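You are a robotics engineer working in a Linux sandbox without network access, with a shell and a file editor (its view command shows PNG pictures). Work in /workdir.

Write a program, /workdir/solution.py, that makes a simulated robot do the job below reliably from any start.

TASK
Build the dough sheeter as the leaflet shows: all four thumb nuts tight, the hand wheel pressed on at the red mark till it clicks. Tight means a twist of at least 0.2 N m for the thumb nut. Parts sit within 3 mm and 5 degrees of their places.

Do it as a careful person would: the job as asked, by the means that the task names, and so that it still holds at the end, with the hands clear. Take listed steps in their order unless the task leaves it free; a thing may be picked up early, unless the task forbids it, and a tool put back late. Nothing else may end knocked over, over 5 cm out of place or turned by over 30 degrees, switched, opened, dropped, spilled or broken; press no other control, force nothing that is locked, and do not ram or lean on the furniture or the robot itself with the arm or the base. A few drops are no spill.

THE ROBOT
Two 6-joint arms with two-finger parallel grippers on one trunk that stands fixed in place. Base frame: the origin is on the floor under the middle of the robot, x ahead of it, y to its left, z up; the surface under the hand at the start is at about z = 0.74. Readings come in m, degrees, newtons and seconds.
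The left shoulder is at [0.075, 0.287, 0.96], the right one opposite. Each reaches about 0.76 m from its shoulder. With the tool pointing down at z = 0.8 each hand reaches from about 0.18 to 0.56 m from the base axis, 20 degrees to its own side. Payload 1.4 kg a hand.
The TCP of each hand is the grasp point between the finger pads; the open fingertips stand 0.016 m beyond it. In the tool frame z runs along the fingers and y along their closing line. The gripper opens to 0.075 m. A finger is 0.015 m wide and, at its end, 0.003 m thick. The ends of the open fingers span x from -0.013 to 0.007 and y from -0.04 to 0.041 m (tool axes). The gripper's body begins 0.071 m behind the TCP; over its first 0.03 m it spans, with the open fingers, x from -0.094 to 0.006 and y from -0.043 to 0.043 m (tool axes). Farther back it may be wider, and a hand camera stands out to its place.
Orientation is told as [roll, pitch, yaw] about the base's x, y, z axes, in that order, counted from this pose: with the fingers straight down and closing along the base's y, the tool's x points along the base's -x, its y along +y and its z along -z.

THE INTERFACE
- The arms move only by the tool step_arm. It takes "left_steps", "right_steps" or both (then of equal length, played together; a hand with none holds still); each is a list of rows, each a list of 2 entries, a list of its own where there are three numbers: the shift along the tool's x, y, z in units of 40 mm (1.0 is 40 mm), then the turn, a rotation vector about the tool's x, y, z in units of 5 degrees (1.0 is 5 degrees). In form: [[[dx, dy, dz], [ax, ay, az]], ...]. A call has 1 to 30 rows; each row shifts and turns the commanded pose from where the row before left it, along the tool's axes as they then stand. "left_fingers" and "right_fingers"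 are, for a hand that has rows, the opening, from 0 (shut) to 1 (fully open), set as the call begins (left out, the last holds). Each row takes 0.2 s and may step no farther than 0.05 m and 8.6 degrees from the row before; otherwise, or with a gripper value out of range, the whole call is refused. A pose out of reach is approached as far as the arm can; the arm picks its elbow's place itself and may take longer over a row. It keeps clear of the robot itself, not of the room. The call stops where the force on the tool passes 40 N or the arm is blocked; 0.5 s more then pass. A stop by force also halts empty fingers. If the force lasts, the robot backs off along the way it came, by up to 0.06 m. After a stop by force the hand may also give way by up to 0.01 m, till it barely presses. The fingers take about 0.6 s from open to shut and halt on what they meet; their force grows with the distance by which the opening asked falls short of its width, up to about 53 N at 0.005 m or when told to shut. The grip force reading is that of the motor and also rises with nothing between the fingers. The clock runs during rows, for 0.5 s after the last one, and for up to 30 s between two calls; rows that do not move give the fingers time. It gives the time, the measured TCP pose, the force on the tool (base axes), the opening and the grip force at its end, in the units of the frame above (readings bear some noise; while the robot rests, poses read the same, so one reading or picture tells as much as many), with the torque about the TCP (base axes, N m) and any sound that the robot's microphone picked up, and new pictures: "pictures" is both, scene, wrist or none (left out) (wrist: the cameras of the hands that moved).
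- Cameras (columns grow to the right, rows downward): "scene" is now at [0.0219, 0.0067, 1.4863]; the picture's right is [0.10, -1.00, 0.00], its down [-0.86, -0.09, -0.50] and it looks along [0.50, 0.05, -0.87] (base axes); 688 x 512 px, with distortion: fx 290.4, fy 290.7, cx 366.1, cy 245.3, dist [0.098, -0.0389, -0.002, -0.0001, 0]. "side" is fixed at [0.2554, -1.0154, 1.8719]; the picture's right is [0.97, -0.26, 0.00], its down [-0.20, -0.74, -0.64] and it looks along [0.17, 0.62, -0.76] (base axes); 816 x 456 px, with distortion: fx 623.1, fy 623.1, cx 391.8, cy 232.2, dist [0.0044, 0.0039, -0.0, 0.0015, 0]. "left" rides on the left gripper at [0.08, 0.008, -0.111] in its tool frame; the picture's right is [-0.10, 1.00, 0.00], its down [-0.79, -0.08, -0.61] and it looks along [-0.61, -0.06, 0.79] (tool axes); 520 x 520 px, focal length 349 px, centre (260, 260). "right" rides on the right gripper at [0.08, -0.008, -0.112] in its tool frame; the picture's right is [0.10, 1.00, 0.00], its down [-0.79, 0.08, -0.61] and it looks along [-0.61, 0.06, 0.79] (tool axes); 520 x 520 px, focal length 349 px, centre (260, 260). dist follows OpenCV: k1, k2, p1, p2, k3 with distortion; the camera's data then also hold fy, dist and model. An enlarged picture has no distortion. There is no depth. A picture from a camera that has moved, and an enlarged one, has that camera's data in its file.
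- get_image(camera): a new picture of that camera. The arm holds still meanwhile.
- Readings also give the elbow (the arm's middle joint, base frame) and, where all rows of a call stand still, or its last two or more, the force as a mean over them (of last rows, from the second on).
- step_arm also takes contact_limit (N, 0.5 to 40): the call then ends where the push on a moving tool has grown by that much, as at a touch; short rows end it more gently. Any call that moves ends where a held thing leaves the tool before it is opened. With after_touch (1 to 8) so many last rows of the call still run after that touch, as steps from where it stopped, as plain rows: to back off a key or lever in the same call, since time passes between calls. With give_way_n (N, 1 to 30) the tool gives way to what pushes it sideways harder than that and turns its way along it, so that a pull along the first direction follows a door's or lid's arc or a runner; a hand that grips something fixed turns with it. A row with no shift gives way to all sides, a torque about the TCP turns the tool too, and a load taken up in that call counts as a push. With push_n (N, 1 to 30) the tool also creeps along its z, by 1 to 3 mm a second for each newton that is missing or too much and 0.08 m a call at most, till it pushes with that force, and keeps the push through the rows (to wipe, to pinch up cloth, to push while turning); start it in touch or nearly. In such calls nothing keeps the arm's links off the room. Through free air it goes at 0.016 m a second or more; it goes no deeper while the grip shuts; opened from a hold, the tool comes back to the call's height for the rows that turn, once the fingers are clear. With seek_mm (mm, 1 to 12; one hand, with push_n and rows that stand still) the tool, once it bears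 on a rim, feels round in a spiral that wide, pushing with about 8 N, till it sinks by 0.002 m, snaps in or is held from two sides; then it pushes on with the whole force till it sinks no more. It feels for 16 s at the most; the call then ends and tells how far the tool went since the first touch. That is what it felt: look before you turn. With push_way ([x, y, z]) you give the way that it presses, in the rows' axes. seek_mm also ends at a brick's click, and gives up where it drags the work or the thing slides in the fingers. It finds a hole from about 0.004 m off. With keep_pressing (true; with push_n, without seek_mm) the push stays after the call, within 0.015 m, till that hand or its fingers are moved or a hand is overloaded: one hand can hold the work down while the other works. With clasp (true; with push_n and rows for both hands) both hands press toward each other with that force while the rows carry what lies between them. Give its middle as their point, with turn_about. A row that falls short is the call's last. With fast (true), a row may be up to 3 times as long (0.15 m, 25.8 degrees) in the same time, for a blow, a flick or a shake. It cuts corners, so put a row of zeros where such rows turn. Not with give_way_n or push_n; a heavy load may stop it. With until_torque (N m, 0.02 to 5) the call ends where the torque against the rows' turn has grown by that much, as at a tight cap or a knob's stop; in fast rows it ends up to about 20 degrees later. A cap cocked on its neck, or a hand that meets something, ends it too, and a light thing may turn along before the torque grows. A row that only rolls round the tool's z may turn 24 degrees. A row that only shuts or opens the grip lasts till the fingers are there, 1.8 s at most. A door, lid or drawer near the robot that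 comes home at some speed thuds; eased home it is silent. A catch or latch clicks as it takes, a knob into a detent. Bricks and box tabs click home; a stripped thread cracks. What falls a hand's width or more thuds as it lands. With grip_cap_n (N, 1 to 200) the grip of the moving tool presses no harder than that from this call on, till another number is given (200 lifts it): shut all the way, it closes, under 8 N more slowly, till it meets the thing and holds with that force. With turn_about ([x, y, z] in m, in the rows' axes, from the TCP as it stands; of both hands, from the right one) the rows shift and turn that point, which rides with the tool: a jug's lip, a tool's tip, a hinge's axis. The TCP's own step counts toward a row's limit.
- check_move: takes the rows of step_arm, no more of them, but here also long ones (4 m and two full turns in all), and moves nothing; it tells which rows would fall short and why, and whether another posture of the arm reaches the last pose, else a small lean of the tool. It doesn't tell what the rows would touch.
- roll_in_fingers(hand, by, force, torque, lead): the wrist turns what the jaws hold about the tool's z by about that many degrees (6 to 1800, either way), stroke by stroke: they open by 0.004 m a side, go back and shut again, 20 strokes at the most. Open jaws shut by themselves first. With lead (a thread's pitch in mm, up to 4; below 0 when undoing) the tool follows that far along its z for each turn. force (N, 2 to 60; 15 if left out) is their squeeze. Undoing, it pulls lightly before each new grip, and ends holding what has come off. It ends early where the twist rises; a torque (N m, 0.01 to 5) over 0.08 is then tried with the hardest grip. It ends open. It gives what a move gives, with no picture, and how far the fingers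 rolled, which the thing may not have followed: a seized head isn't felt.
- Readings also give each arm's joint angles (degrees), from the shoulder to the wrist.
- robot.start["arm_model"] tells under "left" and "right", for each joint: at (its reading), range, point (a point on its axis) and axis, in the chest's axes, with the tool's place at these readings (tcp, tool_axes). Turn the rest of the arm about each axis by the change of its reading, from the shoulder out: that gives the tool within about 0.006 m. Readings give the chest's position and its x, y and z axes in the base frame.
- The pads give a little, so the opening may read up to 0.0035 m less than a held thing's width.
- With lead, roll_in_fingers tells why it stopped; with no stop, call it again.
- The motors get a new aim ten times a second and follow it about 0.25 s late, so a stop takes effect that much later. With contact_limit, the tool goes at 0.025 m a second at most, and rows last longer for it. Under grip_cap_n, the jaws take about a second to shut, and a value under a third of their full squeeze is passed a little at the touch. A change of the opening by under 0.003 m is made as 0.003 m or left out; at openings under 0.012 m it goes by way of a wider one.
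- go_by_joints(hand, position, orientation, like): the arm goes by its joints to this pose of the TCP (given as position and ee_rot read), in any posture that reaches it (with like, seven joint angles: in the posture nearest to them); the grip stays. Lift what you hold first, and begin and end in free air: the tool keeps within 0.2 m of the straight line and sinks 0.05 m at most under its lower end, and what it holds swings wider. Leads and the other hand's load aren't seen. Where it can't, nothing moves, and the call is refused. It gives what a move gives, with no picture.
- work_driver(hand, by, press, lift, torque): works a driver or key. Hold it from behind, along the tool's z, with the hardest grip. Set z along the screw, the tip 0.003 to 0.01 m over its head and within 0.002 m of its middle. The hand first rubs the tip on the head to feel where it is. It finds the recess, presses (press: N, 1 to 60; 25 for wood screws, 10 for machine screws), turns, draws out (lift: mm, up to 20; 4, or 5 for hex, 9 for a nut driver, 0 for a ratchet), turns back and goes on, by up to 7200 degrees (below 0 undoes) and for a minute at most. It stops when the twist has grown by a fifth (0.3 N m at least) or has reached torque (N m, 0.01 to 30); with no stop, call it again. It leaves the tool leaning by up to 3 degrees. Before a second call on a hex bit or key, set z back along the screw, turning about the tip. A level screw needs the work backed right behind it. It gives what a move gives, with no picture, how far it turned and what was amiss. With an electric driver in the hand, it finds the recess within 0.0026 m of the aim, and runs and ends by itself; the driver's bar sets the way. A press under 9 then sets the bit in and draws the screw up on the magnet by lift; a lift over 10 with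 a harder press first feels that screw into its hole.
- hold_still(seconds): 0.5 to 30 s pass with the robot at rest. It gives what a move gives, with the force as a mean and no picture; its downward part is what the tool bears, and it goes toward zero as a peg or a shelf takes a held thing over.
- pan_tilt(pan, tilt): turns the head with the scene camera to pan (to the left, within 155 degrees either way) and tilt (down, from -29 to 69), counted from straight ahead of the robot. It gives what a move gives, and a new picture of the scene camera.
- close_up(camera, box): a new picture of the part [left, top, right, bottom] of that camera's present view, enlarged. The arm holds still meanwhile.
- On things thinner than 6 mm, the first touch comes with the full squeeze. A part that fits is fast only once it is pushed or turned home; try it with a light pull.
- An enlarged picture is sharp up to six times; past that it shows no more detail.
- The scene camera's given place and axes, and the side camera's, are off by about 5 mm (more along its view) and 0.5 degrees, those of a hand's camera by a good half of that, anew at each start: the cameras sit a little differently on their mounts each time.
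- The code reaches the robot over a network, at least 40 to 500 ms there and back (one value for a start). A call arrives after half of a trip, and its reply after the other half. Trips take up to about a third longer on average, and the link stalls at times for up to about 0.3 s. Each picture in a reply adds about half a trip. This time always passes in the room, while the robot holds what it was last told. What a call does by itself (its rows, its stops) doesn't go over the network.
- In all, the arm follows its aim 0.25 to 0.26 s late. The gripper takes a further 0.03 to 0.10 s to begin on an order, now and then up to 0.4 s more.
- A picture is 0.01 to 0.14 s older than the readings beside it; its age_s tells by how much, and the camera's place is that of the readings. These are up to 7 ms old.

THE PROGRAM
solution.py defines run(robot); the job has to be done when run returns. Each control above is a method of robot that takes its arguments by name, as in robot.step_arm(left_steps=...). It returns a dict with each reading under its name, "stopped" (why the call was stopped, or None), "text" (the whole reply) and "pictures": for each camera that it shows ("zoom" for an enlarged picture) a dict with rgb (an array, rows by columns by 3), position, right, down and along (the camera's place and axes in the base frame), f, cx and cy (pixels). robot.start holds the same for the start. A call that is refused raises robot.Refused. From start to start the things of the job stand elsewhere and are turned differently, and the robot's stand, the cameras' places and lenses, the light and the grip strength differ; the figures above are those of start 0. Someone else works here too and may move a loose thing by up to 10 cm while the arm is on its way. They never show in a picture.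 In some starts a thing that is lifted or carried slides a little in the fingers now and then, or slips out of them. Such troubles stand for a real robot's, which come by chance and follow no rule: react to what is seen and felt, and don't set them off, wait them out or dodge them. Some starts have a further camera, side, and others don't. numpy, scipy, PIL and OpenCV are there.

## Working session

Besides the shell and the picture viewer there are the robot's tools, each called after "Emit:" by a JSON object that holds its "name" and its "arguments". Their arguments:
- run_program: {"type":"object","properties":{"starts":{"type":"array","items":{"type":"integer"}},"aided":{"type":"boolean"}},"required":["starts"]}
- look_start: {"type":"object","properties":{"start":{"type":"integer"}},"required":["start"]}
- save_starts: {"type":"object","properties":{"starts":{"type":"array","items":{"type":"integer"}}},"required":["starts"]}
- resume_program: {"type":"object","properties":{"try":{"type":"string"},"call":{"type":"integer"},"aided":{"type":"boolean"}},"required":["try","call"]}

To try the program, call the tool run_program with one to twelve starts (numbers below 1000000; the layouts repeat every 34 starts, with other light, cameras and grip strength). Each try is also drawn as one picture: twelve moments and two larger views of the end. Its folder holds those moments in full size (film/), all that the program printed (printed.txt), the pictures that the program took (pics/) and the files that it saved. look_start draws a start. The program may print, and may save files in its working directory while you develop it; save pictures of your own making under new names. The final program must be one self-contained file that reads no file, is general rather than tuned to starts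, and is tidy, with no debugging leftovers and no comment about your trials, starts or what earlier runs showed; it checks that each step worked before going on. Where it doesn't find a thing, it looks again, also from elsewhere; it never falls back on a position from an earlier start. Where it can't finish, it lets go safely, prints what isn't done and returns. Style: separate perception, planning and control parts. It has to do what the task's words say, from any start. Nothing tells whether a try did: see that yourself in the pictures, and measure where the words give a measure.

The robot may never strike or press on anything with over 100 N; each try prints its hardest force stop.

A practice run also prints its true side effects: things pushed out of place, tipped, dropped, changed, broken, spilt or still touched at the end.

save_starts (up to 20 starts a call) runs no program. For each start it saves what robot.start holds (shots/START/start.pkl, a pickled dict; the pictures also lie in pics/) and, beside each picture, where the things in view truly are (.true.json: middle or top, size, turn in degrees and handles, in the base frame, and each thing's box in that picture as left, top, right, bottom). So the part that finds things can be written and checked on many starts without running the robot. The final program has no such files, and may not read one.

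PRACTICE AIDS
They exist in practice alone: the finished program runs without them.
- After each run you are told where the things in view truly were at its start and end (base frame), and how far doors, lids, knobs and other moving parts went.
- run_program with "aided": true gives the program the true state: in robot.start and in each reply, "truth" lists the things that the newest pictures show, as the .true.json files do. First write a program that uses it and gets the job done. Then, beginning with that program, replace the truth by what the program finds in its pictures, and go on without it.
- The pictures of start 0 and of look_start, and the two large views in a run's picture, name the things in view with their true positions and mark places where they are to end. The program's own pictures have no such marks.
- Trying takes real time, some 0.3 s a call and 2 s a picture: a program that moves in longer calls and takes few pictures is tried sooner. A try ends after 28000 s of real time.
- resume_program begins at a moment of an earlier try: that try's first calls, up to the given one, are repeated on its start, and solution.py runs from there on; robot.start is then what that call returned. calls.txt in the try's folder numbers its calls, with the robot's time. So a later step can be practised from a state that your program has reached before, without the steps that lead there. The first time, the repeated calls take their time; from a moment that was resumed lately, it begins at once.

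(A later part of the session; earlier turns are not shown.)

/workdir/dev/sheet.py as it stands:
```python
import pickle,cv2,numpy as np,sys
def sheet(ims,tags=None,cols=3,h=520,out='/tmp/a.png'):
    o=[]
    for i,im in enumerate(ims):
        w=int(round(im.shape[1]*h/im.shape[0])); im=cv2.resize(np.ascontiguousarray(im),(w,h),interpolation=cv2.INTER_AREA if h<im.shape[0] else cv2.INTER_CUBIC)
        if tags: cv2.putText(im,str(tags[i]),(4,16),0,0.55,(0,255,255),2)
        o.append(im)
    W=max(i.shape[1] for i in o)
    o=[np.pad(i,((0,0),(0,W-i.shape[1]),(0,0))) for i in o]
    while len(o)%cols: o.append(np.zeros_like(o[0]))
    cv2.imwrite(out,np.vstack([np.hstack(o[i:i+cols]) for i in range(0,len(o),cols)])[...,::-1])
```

```bash
cd /workdir; cat src/i_job.py src/j_steps.py
```

```text
# ======================================================================================
# Control: the moves that all steps have in common
# ======================================================================================

HEAD_PAN, HEAD_TILT = 8, 56
GRIP_SHARE = 0.4
LONG_PARTS = ('plain', 'drive', 'board', 'guard')
SURVEY_SPOTS = list(itertools.product((0.35, 0.62), (0.58, 0.28, -0.04, -0.36)))


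def parking_joints(hand):
    return np.array([87 * SIDE[hand], -7, 106, 80, 0, 0]) * DEG


class Workshop:
    """The arms and what is known of the table, with the moves that all steps have in common."""

    def __init__(self, robot):
        self.link = Link(robot)
        self.arms = {hand: Arm(self.link, hand) for hand in SIDE}
        self.models = {hand: arm.model for hand, arm in self.arms.items()}
        self.head, self.world = HeadEye(), World(None)

    def planner(self, part):
        return Planner(self.world, self.models, part)

    def travel(self, arm, joints, opening=None):
        load = carry(arm.grip, sparse_skin(arm.part.shape)) if arm.part else None
        terrain = Terrain(self.world.standing())
        sunk = terrain.hand_lifts(arm.model, arm.joints[None], arm.opening, load)[0, 2]
        if sunk > 0:
            self.lift(arm, sunk + np.array([15, 8, 2]) * MM)
        route = plan_route(arm.model, terrain, arm.joints, joints, max(arm.opening, opening or 0), load)
        if route is None:
            raise Setback('there is no clear way for the arm')
        stopped = arm.swing(route, 0.6 if arm.part else 0.9, opening=opening)
        if stopped:
            raise Setback(stopped)

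    def park(self, arm):
        joints = parking_joints(arm.hand)
        if np.abs(arm.joints - joints).max() > 10 * DEG:
            self.travel(arm, joints)

    def clear_view(self):
        """Takes the arms from where they start to the sides, high over a table that has not been seen yet."""
        for arm in self.arms.values():
            raised = np.minimum(arm.joints + np.array([0, -12, 0, 12, 0, 0]) * DEG, JOINT_HIGH - 3 * DEG)
            arm.swing([arm.joints, raised, parking_joints(arm.hand)])

    def head_view(self, point, half):
        picture = self.link.call('close_up', camera='scene', box=self.head.box(point, half))['pictures']['zoom']
        return self.head.view(picture, [(hand, arm.model.chain(arm.joints), arm.opening) for hand, arm in self.arms.items()])

    def survey(self):
        """Looks over the whole table with the head and brings the world up to date."""
        for arm in self.arms.values():
            self.park(arm)
        if self.head.whole is None:
            self.head.whole = View(self.link.call('pan_tilt', pan=HEAD_PAN, tilt=HEAD_TILT)['pictures']['scene'])
        views = [self.head_view((x, y, TABLE_Z), 0.3) for x, y in SURVEY_SPOTS]
        self.head.correct(take_stock(self.world, views))

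    def picture(self, arm):
        reply = self.link.call('get_image', camera=arm.hand)
        return dict(self.link.reading, pictures=reply['pictures'])

    def look(self, arm, focus=None, reading=None, slip=SMALL_SLIP, twice=False):
        """Takes a picture with a hand's camera, and if asked with the head's too, and learns from it.

        The view that it gives tells how well each part was borne out.
        """
        view = arm.eye.view(reading or self.picture(arm))
        arm.eye.hide_hand(view)
        standing = self.world.standing()

        def held():
            return [(arm.part.shape, view.pose @ inverse(arm.eye.mount) @ arm.grip)] if arm.part else []

        def weigh(views):
            near = [part.body for part in standing if part.state == 'mounted' or part.kind == 'base']
            view.shares[arm.part], grip = arm.eye.weigh_grip(views, arm.part, arm.grip, near, slip)
            if view.shares[arm.part] > GRIP_SHARE:
                arm.grip = grip

        if arm.part:
            weigh([view])
        view.located = arm.eye.locate(view, standing, held(), focus)
        if focus and view.shares.get(focus, 0) < 0.7:
            look_around(view, focus, [part.body for part in self.world.standing(but=focus) if part.kind != 'cradle'])
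        if arm.part and twice:
            second = self.head_view(held()[0][1][:3, 3], 0.21)
            if place_camera(second, standing, held(), HeadEye.DOUBT):
                weigh([view, second])
            view.second = second
        return view

    def calibrate(self, arm):
        """Looks at the table from several postures, to learn the errors of the arm and of its camera's mount."""
        side, readings = SIDE[arm.hand], []
        for x, y, z, yaw, tilt in ((0.40, 0.30, 0.96, -10, 8), (0.44, 0.16, 0.96, -70, 15), (0.46, 0.36, 0.94, 55, 20)):
            pose = frame((x, side * y + 0.08 * (side < 0), z), tool_turned(side * yaw * DEG, tilt * DEG))
            self.travel(arm, arm.model.joints_for(pose)[0], FULL_OPENING)
            readings.append(self.picture(arm))
        arm.eye.calibrate(readings)
        for reading in readings:
            arm.model.travel(np.ones(6))
            self.look(arm, reading=reading)
        arm.calibrated = True

    def use(self, hand):
        """The arm of that side, ready for work, with the other one out of its way."""
        for other in self.arms.values():
            if other.hand != hand:
                self.park(other)
        if not self.arms[hand].calibrated:
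            self.calibrate(self.arms[hand])
        return self.arms[hand]

    def hover(self, arm, pose, heights, opening=None):
        """Brings the tool over a pose, at the first of the heights that the arm reaches with some room."""
        q, room = arm.model.joints_for(np.array([shifted(pose, height * UP) for height in heights]))
        self.travel(arm, q[np.argmax(np.minimum(room, 0.3))], opening)

    def lift(self, arm, heights=(0.05, 0.035, 0.025, 0.015), pace=0.3):
        poses = np.array([shifted(arm.pose, height * UP) for height in heights])
        target = poses[np.argmax(np.minimum(arm.model.joints_for(poses)[1], 0.1))]
        for _ in range(4):
            stopped = arm.glide(target, pace)
            if stopped:
                raise Setback(stopped)
            if arm.pose[2, 3] > target[2, 3] - 8 * MM:
                return

    def come_upon(self, arm, part, place, opening):
        """Brings the tool down to a place in the part's frame, by sight; gives False where the part is not as planned."""
        planned = part.pose
        self.hover(arm, part.pose @ place, (0.07, 0.05, LIFT), opening)
        for height in (0.016, 0):
            if self.look(arm, part).shares.get(part, 0) < FOUND_SHARE:
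                part.state = 'lost'
                raise Setback('the part is not where it was')
            shift, turn = gap_between(planned, part.pose)
            if shift > 6 * MM or turn > 6 * DEG:
                return False
            arm.glide(shifted(part.pose @ place, height * UP), 0.3 if height else 0.2)
        arm.settle(part.pose @ place, 0.7 * MM, 2)
        return True

    def take(self, arm, part, leg):
        """Grips the part as planned and lifts it; gives False where it has to be planned anew."""
        grasp = inverse(part.pose) @ leg.lying @ leg.grasp.pose
        if not self.come_upon(arm, part, grasp, min(leg.grasp.width + FINGER_GAP, FULL_OPENING)):
            return False
        if gap_between(arm.pose, part.pose @ grasp)[0] > 4 * MM:
            raise Setback('the hand does not get to the part')
        arm.set_opening(0)
        if not -4.5 * MM < arm.opening - leg.grasp.width < 2 * MM:
            raise Setback('the grip closed on something else')
        lying = part.pose @ grasp @ inverse(leg.grasp.pose)
        arm.part, arm.leg, arm.grip, part.state = part, leg._replace(lying=lying), inverse(arm.pose) @ lying, 'held'
        arm.grip[1, 3] = inverse(leg.grasp.pose)[1, 3]
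        self.lift(arm)
        arm.model.loosen(1.5)
        if self.look(arm, slip=FRESH_SLIP).shares[part] < GRIP_SHARE:
            raise Setback('the part does not sit right in the hand')
        return True

    def let_go(self, arm, pose, state, gap=RELEASE_GAP):
        part, arm.part = arm.part, None
        part.pose, part.state = pose, state
        arm.set_opening(arm.opening + gap + 1.5 * MM)
        arm.model.loosen(1.5)

    def align(self, arm, pose, within=0.6 * MM, tries=4):
        """Brings the held part to a pose, by sight."""
        for k in range(tries):
            view = self.look(arm, slip=FRESH_SLIP if k == 0 else SMALL_SLIP, twice=arm.part.kind in LONG_PARTS)
            if view.shares[arm.part] < GRIP_SHARE:
                raise Setback('the part does not sit right in the hand')
            shift, turn = gap_between(arm.pose @ arm.grip, pose)
            if shift < 1.3 * within and turn < within / 0.06:
                return
            arm.settle(pose @ inverse(arm.grip), within)

    def put_down(self, arm, spot):
        self.hover(arm, spot @ inverse(arm.grip), (LIFT, 0.025))
        self.look(arm, slip=FRESH_SLIP)
        arm.glide(shifted(spot, 6 * MM * UP) @ inverse(arm.grip))
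        self.look(arm)
        arm.glide(spot @ inverse(arm.grip), 0.1)
        miss = twist_between(spot, arm.pose @ arm.grip)
        self.let_go(arm, nudged(spot, miss * (1, 1, 0, 0, 0, 1)), 'loose', FINGER_GAP)
        self.lift(arm)

    def drag(self, part, pull):
        """Draws a part over the table with the shut fingers."""
        arm, planned = self.use(pull.hand), part.pose
        if not self.come_upon(arm, part, inverse(part.pose) @ shifted(pull.start, 2 * MM * UP), 0):
            return
        count = int(round(np.linalg.norm(pull.way) / (4 * MM))) + 1
        arm.nudge(0 * UP, 8, pull.press)
        arm.nudge(4 * MM * unit(pull.way), count, pull.press)
        part.pose = part.pose @ inverse(planned) @ pull.goal
        self.lift(arm)
        arm.model.loosen(3)
        if self.look(arm, part).shares.get(part, 0) < FOUND_SHARE:
            part.state = 'lost'
            raise Setback('the part did not follow the fingers')


# ======================================================================================
# The job
# ======================================================================================

SEATED_TORQUE, LEAST_TORQUE, TIGHT_TORQUE, TIGHTENING_STEP = 0.13, 0.25, 0.4, 5 * DEG
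SHAFT_END = 19 * MM
TRIES_ASIDE = np.array([(0, 0, 0), (0, 0, 0), (1.5, 0, 0), (-1.5, 0, 0), (0, 1.5, 0), (0, -1.5, 0)]) * MM


class Job(Workshop):
    """The steps of the leaflet, and what is done when one of them goes wrong."""

    def lower_onto(self, arm, seat, leg):
        """Lowers the held part onto its studs or pins, or into its notches."""
        part, goal = arm.part, leg.goal
        meets = {'board': PIN_TOP - POST_TOP, 'plain': 28, 'drive': 28}.get(part.kind, STUD_TOP - seat.poses[0][2, 3] / MM) * MM
        offset = np.zeros(3)

        def at_height(height):
            return shifted(goal, offset + height * UP)

        def height():
            return (arm.pose @ arm.grip)[2, 3] - goal[2, 3] - offset[2]

        self.travel(arm, arm.model.joints_for(shifted(goal, seat.entry) @ inverse(arm.grip))[0])
        if seat.entry[2] > meets + 0.02:
            self.look(arm)
            arm.glide(at_height(meets + 8 * MM) @ inverse(arm.grip))
        first, *deeper = [h for h in (meets - 11 * MM, meets - 45 * MM) if h > leg.drop + 4 * MM] + [leg.drop]
        for aside in TRIES_ASIDE:
            offset += aside
            self.align(arm, at_height(meets + 4 * MM))
            arm.glide(at_height(first) @ inverse(arm.grip), 0.15, contact_limit=15)
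            view = self.look(arm)
            if height() < max(first + 3 * MM, meets - 6 * MM):
                break
            ray = (arm.pose @ arm.grip)[:3, 3] - view.pose[:3, 3]
            offset += ray / ray[2] * np.clip(height() - meets + 0.5 * MM, -3 * MM, 3 * MM) - aside
            print('stuck', seat.name, offset / MM)
            arm.glide(at_height(meets + 4 * MM) @ inverse(arm.grip))
        else:
            raise Setback('the part does not go in')
        for stop in deeper:
            for _ in range(3):
                stopped = arm.glide(at_height(stop) @ inverse(arm.grip), 0.15, contact_limit=15)
                self.look(arm)
                if not stopped and height() < stop + 5 * MM:
                    break
        self.let_go(arm, min(self.world.base.pose @ seat.poses, key=lambda pose: gap_between(pose, goal)[1]), 'mounted')
        self.lift(arm)
        self.look(arm)

    def tighten(self, arm, nut, angle):
        """With the hardest grip, turns a nut on by small steps, by that angle at most; gives the twist that it took."""
        arm.set_opening(0)
        torques = [0.0]
        while len(torques) * TIGHTENING_STEP < angle and np.mean(torques[-2:]) < TIGHT_TORQUE:
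            if len(torques) > 3 and max(torques) < SEATED_TORQUE:
                break
            arm.turn_about(nut.at, -TIGHTENING_STEP)
            torques.append(arm.reads('torque')[2])
        arm.set_opening(NUT_OPENING)
        return np.convolve(torques, (0.5, 0.5)).max()

    def screw_down(self, nut, seat, hand):
        """Runs a nut that sits on its stud down with a light grip, stroke by stroke, and tightens it."""
        top = (self.world.base.pose @ seat.poses[0])[:3, 3]
        stroke = plan_stroke(self.planner(nut), top, hand)
        if stroke is None:
            raise Setback('no hand can turn the nut')
        arm = self.use(stroke.hand)

        def arc(first, last, sink=0.0):
            angles = span(first, last, 20 * DEG)
            return np.array([frame(nut.at - sink * k / (len(angles) - 1) * UP, rot_z(-a)) @ stroke.start for k, a in enumerate(angles)])

        for pose in arc(stroke.angle, 0)[[0, -1]]:
            self.hover(arm, pose, (0.025, 0.015), NUT_OPENING)
            self.look(arm)
        arm.glide(arc(0, 0)[0], 0.2)
        self.look(arm)
        arm.settle(arc(0, 0)[0], 0.7 * MM, 2)
        descent, run, twists = THREAD_PITCH * stroke.angle / (2 * np.pi), top[2] - nut.at[2], []
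        while run < 1.6 * THREAD_LENGTH:
            sink = np.clip(THREAD_LENGTH - run, 0, descent)
            stopped = arm.twirl(arc(0, stroke.angle, sink), NUT_PINCH)
            if stopped or arm.reads('grasp_force') < 5:
                raise Setback(stopped or 'the fingers miss the nut')
            nut.pose, run = shifted(nut.pose, -sink * UP), run + descent
            seated = arm.reads('torque')[2] > SEATED_TORQUE or run > 1.1 * THREAD_LENGTH
            arm.twirl(arc(stroke.angle, 0), NUT_OPENING)
            if seated and run > 0.7 * THREAD_LENGTH:
                arm.settle(arc(0, 0)[0], 0.7 * MM, 2)
                twists.append(self.tighten(arm, nut, min(stroke.angle, 50 * DEG)))
                if twists[-1] > 0.85 * TIGHT_TORQUE or sum(twist > LEAST_TORQUE for twist in twists) > 1:
                    nut.pose = frame(top - THREAD_LENGTH * UP, nut.pose[:3, :3])
                    self.lift(arm)
                    return self.look(arm)
                arm.settle(arc(0, 0)[0], 0.7 * MM, 3)
        raise Setback('the nut does not get tight')

    def press_on(self, arm, seat, leg):
        """Slides the held wheel onto the shaft and presses till it clicks."""
        way = -unit(self.world.base.pose[:3, :3] @ seat.entry)

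        def short_by(distance):
            return shifted(leg.goal, -distance * way)

        self.travel(arm, arm.model.joints_for(short_by(np.linalg.norm(seat.entry)) @ inverse(arm.grip))[0])
        for _ in range(4):
            self.align(arm, short_by(SHAFT_END + 6 * MM))
            stopped = arm.glide(short_by(7 * MM) @ inverse(arm.grip), 0.15, contact_limit=12)
            self.look(arm)
            if not stopped and (leg.goal - arm.pose @ arm.grip)[:3, 3] @ way < 11 * MM:
                break
            arm.glide(short_by(SHAFT_END + 6 * MM) @ inverse(arm.grip))
        else:
            raise Setback('the wheel does not go onto the shaft')
        self.link.heard = ''
        for _ in range(3):
            arm.glide(leg.goal @ inverse(arm.grip), 0.1)
            pushes = 0
            while pushes < 20 and not self.link.heard:
                pushes += 1
                if arm.nudge(2 * MM * way, rests=1):
                    pushes = 0
                    break
            if pushes:
                arm.nudge(-2 * MM * way, pushes)
            if self.link.heard:
                break
        else:
            raise Setback('the wheel does not click')
        self.look(arm)
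        arm.settle(leg.goal @ inverse(arm.grip), 0.7 * MM, 2)
        self.let_go(arm, leg.goal, 'mounted', FINGER_GAP)
        arm.glide(shifted(arm.pose, -0.035 * way))
        self.look(arm)

    def advance(self, seat):
        """Brings a part one leg nearer to its seat; gives the part and the hand once it is in."""
        parts = self.world.of_kind(seat.kind, 'loose')
        if not parts:
            raise Setback('the part is not to be seen')
        legs = [(leg, part) for part in parts for leg in [self.planner(part).next_leg(seat)] if leg]
        if not legs:
            pulls = [(pull, part) for part in parts for pull in [plan_pull(self.planner(part))] if pull]
            if not pulls:
                raise Setback('no hand gets at the part')
            pull, part = min(pulls, key=lambda pair: pair[0].cost)
            return self.drag(part, pull)
        leg, part = min(legs, key=lambda pair: pair[0].cost)
        arm = self.use(leg.hand)
        try:
            if not self.take(arm, part, leg):
                return None
            if not leg.final:
                return self.put_down(arm, leg.goal)
            (self.press_on if seat.kind == 'wheel' else self.lower_onto)(arm, seat, arm.leg)
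        except Setback:
            if part.state != 'lost':
                part.failures.append(leg)
            raise
        return part, leg.hand

    def withdraw(self):
        """Puts back what a hand still holds and takes the hands clear."""
        for arm in self.arms.values():
            if np.abs(arm.joints - parking_joints(arm.hand)).max() < 10 * DEG:
                continue
            if arm.part:
                self.lift(arm)
                self.put_down(arm, arm.leg.lying)
            else:
                if arm.opening > 3 * MM and arm.reads('grasp_force') > 10:
                    arm.set_opening(arm.opening + FINGER_GAP)
                self.lift(arm)
            self.park(arm)

    def complete(self, seat):
        """Does one step of the leaflet, with fresh looks and new tries where it goes wrong."""
        done, setbacks = None, 0
        for _ in range(16):
            try:
                done = done or self.advance(seat)
                if done and seat.kind == 'nut':
                    self.screw_down(done[0], seat, done[1])
                if done:
                    return True
            except Setback as setback:
                print(f'{seat.name}: {setback}')
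                setbacks += 1
                if setbacks > 5:
                    break
                self.withdraw()
                self.survey()
        return False

    def prepare(self):
        self.clear_view()
        for _ in range(2):
            self.survey()
            if not self.world.missing():
                break
```

```bash
cd /workdir; ls runs/028_start14 runs/028_start14/ov | head -60; cat dev/harness.py; cat dev/ov.py
```

```text
runs/028_start14:
calls.txt
film
film.png
log.txt
looks.pkl
ov
pics
printed.txt
solution.py
texts.txt

runs/028_start14/ov:
138.jpg
139.jpg
140.jpg
141.jpg
142.jpg
143.jpg
144.jpg
145.jpg
146.jpg
147.jpg
148.jpg
149.jpg
150.jpg
151.jpg
152.jpg
153.jpg
154.jpg
155.jpg
156.jpg
157.jpg
158.jpg
159.jpg
160.jpg
161.jpg
162.jpg
163.jpg
164.jpg
165.jpg
166.jpg
167.jpg
168.jpg
169.jpg
170.jpg
171.jpg
172.jpg
173.jpg
174.jpg
175.jpg
176.jpg
177.jpg
178.jpg
179.jpg
180.jpg
import os
os.environ['OMP_NUM_THREADS']=os.environ['OPENBLAS_NUM_THREADS']='1'
from core import *
import core, traceback
cv2.setNumThreads(1)
LOG=open('log.txt','a',buffering=1); N=dict(calls=0,looks=0)
TRUTH=[]
def log(*a): print(*a,file=LOG)
def f(v,k=1,n=1): return '['+' '.join('%.*f'%(n,x*k) for x in np.ravel(v))+']'
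def tw(t): return f(t[:3],1e3)+f(t[3:],1/DEG)
SEEN={}
def watch(T):
    for name in {t['name'] for t in T}:
        new=[t for t in T if t['name']==name]; old=SEEN.setdefault(name,[]); left=list(range(len(old))); rest=[]
        for t in new:
            k=min(left,key=lambda k:np.linalg.norm(np.subtract(old[k]['centre'],t['centre'])),default=None)
            if k is not None and np.linalg.norm(np.subtract(old[k]['centre'],t['centre']))<0.0025: left.remove(k)
            else: rest.append(t)
        for t in rest:
            k=min(left,key=lambda k:np.linalg.norm(np.subtract(old[k]['centre'],t['centre'])),default=None)
            if k is None or len(old)<KIT.get(KIND.get(name),1): old.append(t); continue
            left.remove(k); w=N.get('job'); held=w and any(a.part and a.part.kind==KIND.get(name) for a in w.arms.values())
            if not held: log('   MOVED',name,f(old[k]['centre'],1e3,0),'->',f(t['centre'],1e3,0),'yaw',old[k]['yaw'],t['yaw'],'tilt',t.get('tilt'))
            old[k]=t
_call=Link.call
def call(self,control,**a):
    t0=time.time()
    try: r=_call(self,control,**a)
    except Setback as e: log('REFUSED',e); raise
    N['calls']+=1
    if r.get('truth') and control=='get_image': TRUTH[:]=r['truth']
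    if r.get('truth'): watch(r['truth'])
    if control not in('get_image','close_up','pan_tilt'):
        h=a.get('hand') or ('right' if 'right_steps' in a else 'left'); o=' '.join('%s=%s'%('f' if 'fingers' in k else k,round(v*75,1) if 'fingers' in k else v) for k,v in a.items() if 'steps' not in k and v is not None and k!='push_way')
        log('  #%d %.0fs(%.0f) %s n%d'%(N['calls'],r['time_s'],time.time()-t0,h[0],len(a.get(h+'_steps',()))),f(r[h+'_position'],1e3),f(r[h+'_ee_rot']),'F',f(r[h+'_wrist_force'],1,0),'T',f(r[h+'_torque'],1,2),'w%.1f g%.0f'%(r[h+'_gripper_width']*1e3,r[h+'_grasp_force']),o or '',r['stopped'] or '',
            {k:v for k,v in r.items() if not k.startswith(('left_','right_','chest','head','stopped','left joints','right joints')) and k not in('stopped','text','time_s','pictures','truth')} or '')
        open('texts.txt','a').write('#%d %s\n'%(N['calls'],r['text']))
    return r
Link.call=call
_glide=Arm.glide
def glide(self,pose,*a,**k):
    t0=twist_between(self.pose,pose); r=_glide(self,pose,*a,**k); log('     glide',tw(t0),'left',tw(twist_between(self.pose,pose))); return r
Arm.glide=glide
_look=Workshop.look
def look(self,arm,focus=None,*a,**k):
    N['job']=self; p0=arm.pose; g0=arm.grip; f0=focus.pose if focus else None
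    v=_look(self,arm,focus,*a,**k); N['looks']+=1
    s='  look%d %s ok%d tool%s'%(N['looks'],arm.hand[0],v.located,tw(twist_between(p0,arm.pose)))
    if arm.part: s+=' grip%.2f%s'%(v.shares[arm.part],tw(twist_between(g0,arm.grip)))
    if focus: s+=' focus%.2f%s'%(v.shares.get(focus,-1),tw(twist_between(f0,focus.pose)))
    P=arm.part or focus or N.get('last')
    if P is not None and TRUTH and not isinstance(P,dict):
        c=carry(arm.pose@arm.grip if arm.part else P.pose,(P.shape.low+P.shape.high)/2)
        T=[t for t in TRUTH if KIND.get(t['name'])==P.kind]
        if T: t=min(T,key=lambda t:np.linalg.norm(t['centre']-c)); s+=' EST-TRUE%s ray%s'%(f(c-t['centre'],1e3),f(unit(c-v.pose[:3,3]),1,2))+(' tilt%s'%t['tilt'] if t.get('tilt') else '')
    N['last']=P
    if P is not None and not arm.part and not focus: s+=' last%.2f'%v.shares.get(P,-1)
    log(s,'low:',' '.join('%s%.2f'%(p.kind[:3],x) for p,x in v.shares.items() if x<0.5))
    B=[p.body for p in self.world.standing()]; H=[(arm.part.shape,v.pose@inverse(arm.eye.mount)@arm.grip)] if arm.part else []
    im=draw(v,B,H); im=draw(v,H,(),im=im,col=(255,0,255)) if H else im
    os.makedirs('ov',exist_ok=True); cv2.imwrite('ov/%03d.jpg'%N['looks'],im[...,::-1])
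    if hasattr(v,'second'):
        u=v.second; im=draw(u,B,H); im=draw(u,H,B,im=im,col=(255,0,255)); im[cv2.resize(u.blind.astype(np.uint8),None,fx=2,fy=2)>0]//=2; cv2.imwrite('ov/h%03d.jpg'%N['looks'],im[...,::-1])
    return v
Workshop.look=look
_learn=ArmModel.learn
def learn(self,q,expected,seen,cov):
    w=N['job']; a=w.arms[self.hand]
    with open('looks.pkl','ab') as fh: pickle.dump((self.hand,q,expected,seen,cov,a.part.kind if a.part else None,a.eye.mount,self.chain(q).tool,N['looks']+1),fh)
    _learn(self,q,expected,seen,cov)
ArmModel.learn=learn
def traced(name):
    C=Workshop if hasattr(Workshop,name) else Job; fn=getattr(C,name)
    def g(self,*a,**k):
        log(name.upper(),*[x.hand if isinstance(x,Arm) else x.kind+f(x.at,1e3,0) if isinstance(x,Part) else x.name if isinstance(x,Seat) else 'cost%.1f drop%.0f final%d grasp%s'%(x.cost,x.drop*1e3,x.final,f(x.grasp.pose[:3,3],1e3,0)+f(x.grasp.pose[:3,2],1,2)) if isinstance(x,Leg) else 'pull %s cost%.1f %dN way%s z%s'%(x.hand,x.cost,x.press,f(x.way,1e3,0),f(x.start[:3,2],1,2)) if isinstance(x,Pull) else '' for x in a])
        try: return fn(self,*a,**k)
        except Setback as e: log('SETBACK in',name,e); raise
    setattr(C,name,g)
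for n in ('take','put_down','lower_onto','complete','calibrate','drag','screw_down','press_on','withdraw','survey'):
    if hasattr(Job,n): traced(n)
def save(w,tag):
    st=dict(outline=w.world.outline,parts=[(p.kind,p.pose,p.state) for p in w.world.parts],N={k:v for k,v in N.items() if k not in('last','job')},head=w.head,
        arms={h:(a.model.errors,a.model.covariance,a.eye.told,a.eye.mount,a.calibrated,w.world.parts.index(a.part) if a.part else None,a.grip) for h,a in w.arms.items()},legs={h:a.leg and (tuple(a.leg._replace(grasp=tuple(a.leg.grasp)))) for h,a in w.arms.items()})
    st['head']=(w.head.whole.__dict__,w.head.error); pickle.dump(st,open('ck_%s.pkl'%tag,'wb')); log('CHECKPOINT',tag,'call',N['calls'])
def load(robot,path):
    st=pickle.load(open(path,'rb')); N.update(st['N'])
    s0=pickle.load(open('/workdir/shots/0/start.pkl','rb'))
    class R0: start=s0
    w=Job(R0); w.link.robot=robot
    w.link.reading=robot.start if 'left_position' in robot.start else None
    if w.link.reading is None: w.link.call('hold_still',seconds=0.5)
    w.world.outline=st['outline']; w.head.whole=View.__new__(View); w.head.whole.__dict__,w.head.error=st['head']
    for k,p,s in st['parts']: w.world.add(k,p).state=s
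    for h,a in w.arms.items():
        a.model.errors,a.model.covariance,a.eye.told,a.eye.mount,a.calibrated,i,a.grip=st['arms'][h]; a.part=None if i is None else w.world.parts[i]
        l=st.get('legs',{}).get(h)
        if l: a.leg=Leg(*l); a.leg=a.leg._replace(grasp=Grasp(*a.leg.grasp))
    return w
def snap(w,name,at=None,half=0.16):
    whole=View(w.link.call('get_image',camera='scene')['pictures']['scene']); at=w.world.base.at+[0,0,.05] if at is None else at
    hf=half*whole.f/0.8*whole.size/whole.size[0]*1.3; m=whole.project(at)
    z=w.link.call('close_up',camera='scene',box=[int(v) for v in np.r_[m-hf,m+hf]])['pictures']['zoom']; cv2.imwrite(name+'.jpg',z['rgb'][...,::-1])

_survey=Workshop.survey
def survey(self,*a):
    _survey(self,*a); log('WORLD missing',self.world.missing(),[(p.kind[:3],p.state[0],f(p.at,1e3,0)) for p in self.world.parts if p.state!='mounted'])
Workshop.survey=survey
def play(w,first=0,last=18):
    t0=time.time()
    for i,st in list(enumerate(leaflet_steps()))[first:last]:
        save(w,i)
        if not w.complete(st): print('FAILED',i,st.name); break
    else: save(w,i+1); print('ALL DONE')
    try: w.withdraw()
    except Setback as e: print('withdraw',e)
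    snap(w,'end'); print('calls',N['calls'],'real %.0f s'%(time.time()-t0))
import sys,cv2,glob
from sheet import sheet
d=sorted(glob.glob('/workdir/runs/'+sys.argv[1]+'*'))[0]; a=sys.argv[2:]
ims=[cv2.imread(f'{d}/ov/{int(k):03d}.jpg')[:800,120:920,::-1] if k.isdigit() else cv2.imread(f'{d}/{k}')[...,::-1] for k in a]
sheet(ims,a,min(len(a),3) if len(a)!=4 else 2,{1:800,2:700,4:560}.get(len(a),480))
```

```bash
cd /workdir; grep -n "look1[345]" runs/028_start14/log.txt | cut -c1-230 | head -24
```

```text
4:  look138 l ok1 tool[0.4 -1.0 0.3][-0.1 -0.1 -0.1] focus0.93[-0.1 -0.2 0.0][-0.0 0.0 0.0] EST-TRUE[19.8 -128.2 0.0] ray[-0.29 -0.22 -0.93] low: 
7:  look139 l ok1 tool[0.2 -0.8 0.3][-0.1 -0.1 -0.0] focus0.86[-0.2 0.0 0.0][-0.0 0.0 0.0] EST-TRUE[19.6 -128.1 0.0] ray[-0.39 -0.30 -0.87] low: 
13:  look140 l ok1 tool[0.3 0.2 -0.5][0.1 -0.1 0.0] grip0.86[1.5 -0.0 0.7][-0.0 -0.0 0.0] EST-TRUE[19.4 -126.2 47.9] ray[-0.42 -0.33 -0.84] low: blo0.45
15:  look141 l ok1 tool[-0.5 -1.2 -0.0][-0.2 0.1 0.0] grip0.84[0.3 0.1 -0.4][-0.1 0.7 0.0] EST-TRUE[155.0 -56.7 141.4] ray[-0.05 -0.54 -0.84] low: dri0.21
18:  look142 l ok1 tool[0.0 0.1 -0.2][-0.0 -0.0 0.0] grip0.86[0.1 0.0 -0.1][0.0 -0.0 0.0] EST-TRUE[158.4 -56.4 132.1] ray[-0.05 -0.54 -0.84] low: bas0.47 dri0.14 pla0.47
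21:  look143 l ok1 tool[0.1 -0.3 0.2][-0.0 -0.1 -0.0] grip0.79[0.1 0.0 -0.1][0.0 -0.0 0.0] EST-TRUE[158.3 -56.5 126.8] ray[-0.05 -0.54 -0.84] low: bas0.50 dri0.24
23:  look144 l ok1 tool[-0.0 -0.2 0.1][-0.0 -0.0 0.0] grip0.83[-0.0 -0.0 -0.0][0.0 -0.0 -0.0] EST-TRUE[158.3 -56.4 126.8] ray[-0.04 -0.54 -0.84] low: dri0.24 pla0.41
28:  look145 l ok1 tool[-0.0 0.0 -0.4][0.0 0.0 -0.0] grip0.84[0.3 -0.0 -0.3][0.2 0.5 -0.0] EST-TRUE[156.5 -56.6 133.0] ray[-0.06 -0.55 -0.84] low: dri0.10
35:  look146 l ok1 tool[-0.3 0.5 -0.3][0.0 0.1 0.1] grip0.86[0.0 0.0 -0.0][0.0 0.0 0.0] EST-TRUE[156.6 -58.8 131.9] ray[-0.05 -0.55 -0.83] low: dri0.11 pla0.47
38:  look147 l ok1 tool[0.1 -0.6 0.3][-0.1 -0.1 -0.0] grip0.83[0.0 0.0 -0.1][-0.0 0.0 0.0] EST-TRUE[157.4 -57.7 127.3] ray[-0.04 -0.54 -0.84] low: bas0.47 dri0.05
40:  look148 l ok1 tool[0.0 -0.3 0.2][-0.0 -0.0 -0.0] grip0.82[0.0 0.0 -0.0][-0.0 0.1 0.0] EST-TRUE[157.4 -57.6 127.4] ray[-0.04 -0.55 -0.84] low: dri0.20
45:  look149 l ok1 tool[0.0 -0.0 -0.4][0.0 0.0 -0.0] grip0.84[0.2 -0.0 -0.2][-0.2 0.2 -0.0] EST-TRUE[156.0 -56.4 132.8] ray[-0.05 -0.55 -0.83] low: dri0.22
52:  look150 l ok1 tool[0.1 -0.2 -0.2][-0.0 -0.0 -0.0] grip0.83[0.0 0.0 -0.1][0.0 -0.0 0.0] EST-TRUE[156.7 -55.5 131.9] ray[-0.05 -0.56 -0.83] low: bas0.50 dri0.17
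55:  look151 l ok1 tool[-0.3 0.2 -0.3][-0.0 0.1 0.0] grip0.84[0.1 -0.0 -0.0][-0.0 0.4 -0.0] EST-TRUE[155.7 -56.0 120.0] ray[-0.05 -0.56 -0.83] low: dri0.22 pla0.49
57:  look152 l ok1 tool[-0.0 0.1 -0.1][-0.0 0.0 0.0] grip0.88[-0.0 -0.1 -0.1][-0.0 0.4 -0.0] EST-TRUE[155.6 -55.8 120.0] ray[-0.05 -0.56 -0.83] low: bas0.49 dri0.29 pla0.35
62:  look153 l ok1 tool[-0.1 0.5 -0.3][0.0 0.0 0.1] grip0.85[0.1 0.0 0.0][0.2 1.2 0.0] EST-TRUE[156.6 -57.1 134.7] ray[-0.05 -0.57 -0.82] low: dri0.18 pla0.42
65:  look154 l ok1 tool[0.0 -0.4 -0.1][-0.1 -0.0 -0.0] grip0.86[0.1 -0.0 -0.1][-0.0 -0.0 0.0] EST-TRUE[153.7 -56.8 131.4] ray[-0.05 -0.58 -0.81] low: bas0.50 dri0.21 pla0.47
68:  look155 l ok1 tool[0.1 -0.3 0.3][-0.0 -0.0 -0.0] grip0.84[0.0 -0.0 -0.1][-0.0 -0.0 -0.0] EST-TRUE[154.2 -56.7 127.7] ray[-0.05 -0.58 -0.81] low: dri0.22 pla0.41
70:  look156 l ok1 tool[-0.0 0.5 -0.4][0.0 0.0 0.0] grip0.90[0.2 0.0 -0.2][-0.0 -0.0 0.0] EST-TRUE[155.3 -56.1 121.2] ray[-0.05 -0.59 -0.81] low: dri0.22 pla0.18
75:  look157 l ok1 tool[0.1 0.0 0.1][-0.0 -0.0 0.0] grip0.81[-0.1 0.2 0.0][-0.0 -0.0 0.0] EST-TRUE[157.4 -56.6 135.9] ray[-0.04 -0.58 -0.81] low: dri0.28
80:  look158 l ok1 tool[-0.1 -0.5 0.1][-0.1 0.0 -0.0] grip0.87[0.0 -0.1 0.0][0.0 0.1 -0.0] EST-TRUE[156.5 -54.9 132.0] ray[-0.05 -0.58 -0.82] low: bas0.48 dri0.16
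83:  look159 l ok1 tool[-0.1 0.0 -0.1][0.0 0.0 0.0] grip0.89[0.1 -0.1 -0.1][-0.0 0.1 -0.0] EST-TRUE[155.6 -55.6 121.6] ray[-0.05 -0.58 -0.81] low: bas0.50 dri0.19 pla0.37
```

```bash
cd /workdir/dev; python -c "
import cv2,numpy as np
ims=[cv2.imread('/workdir/runs/028_start14/ov/%d.jpg'%k) for k in (142,152)]
print(ims[0].shape)
cv2.imwrite('/tmp/a.png',np.hstack([i[:800,100:940] for i in ims]))"
```

```text
(1040, 1040, 3)
```

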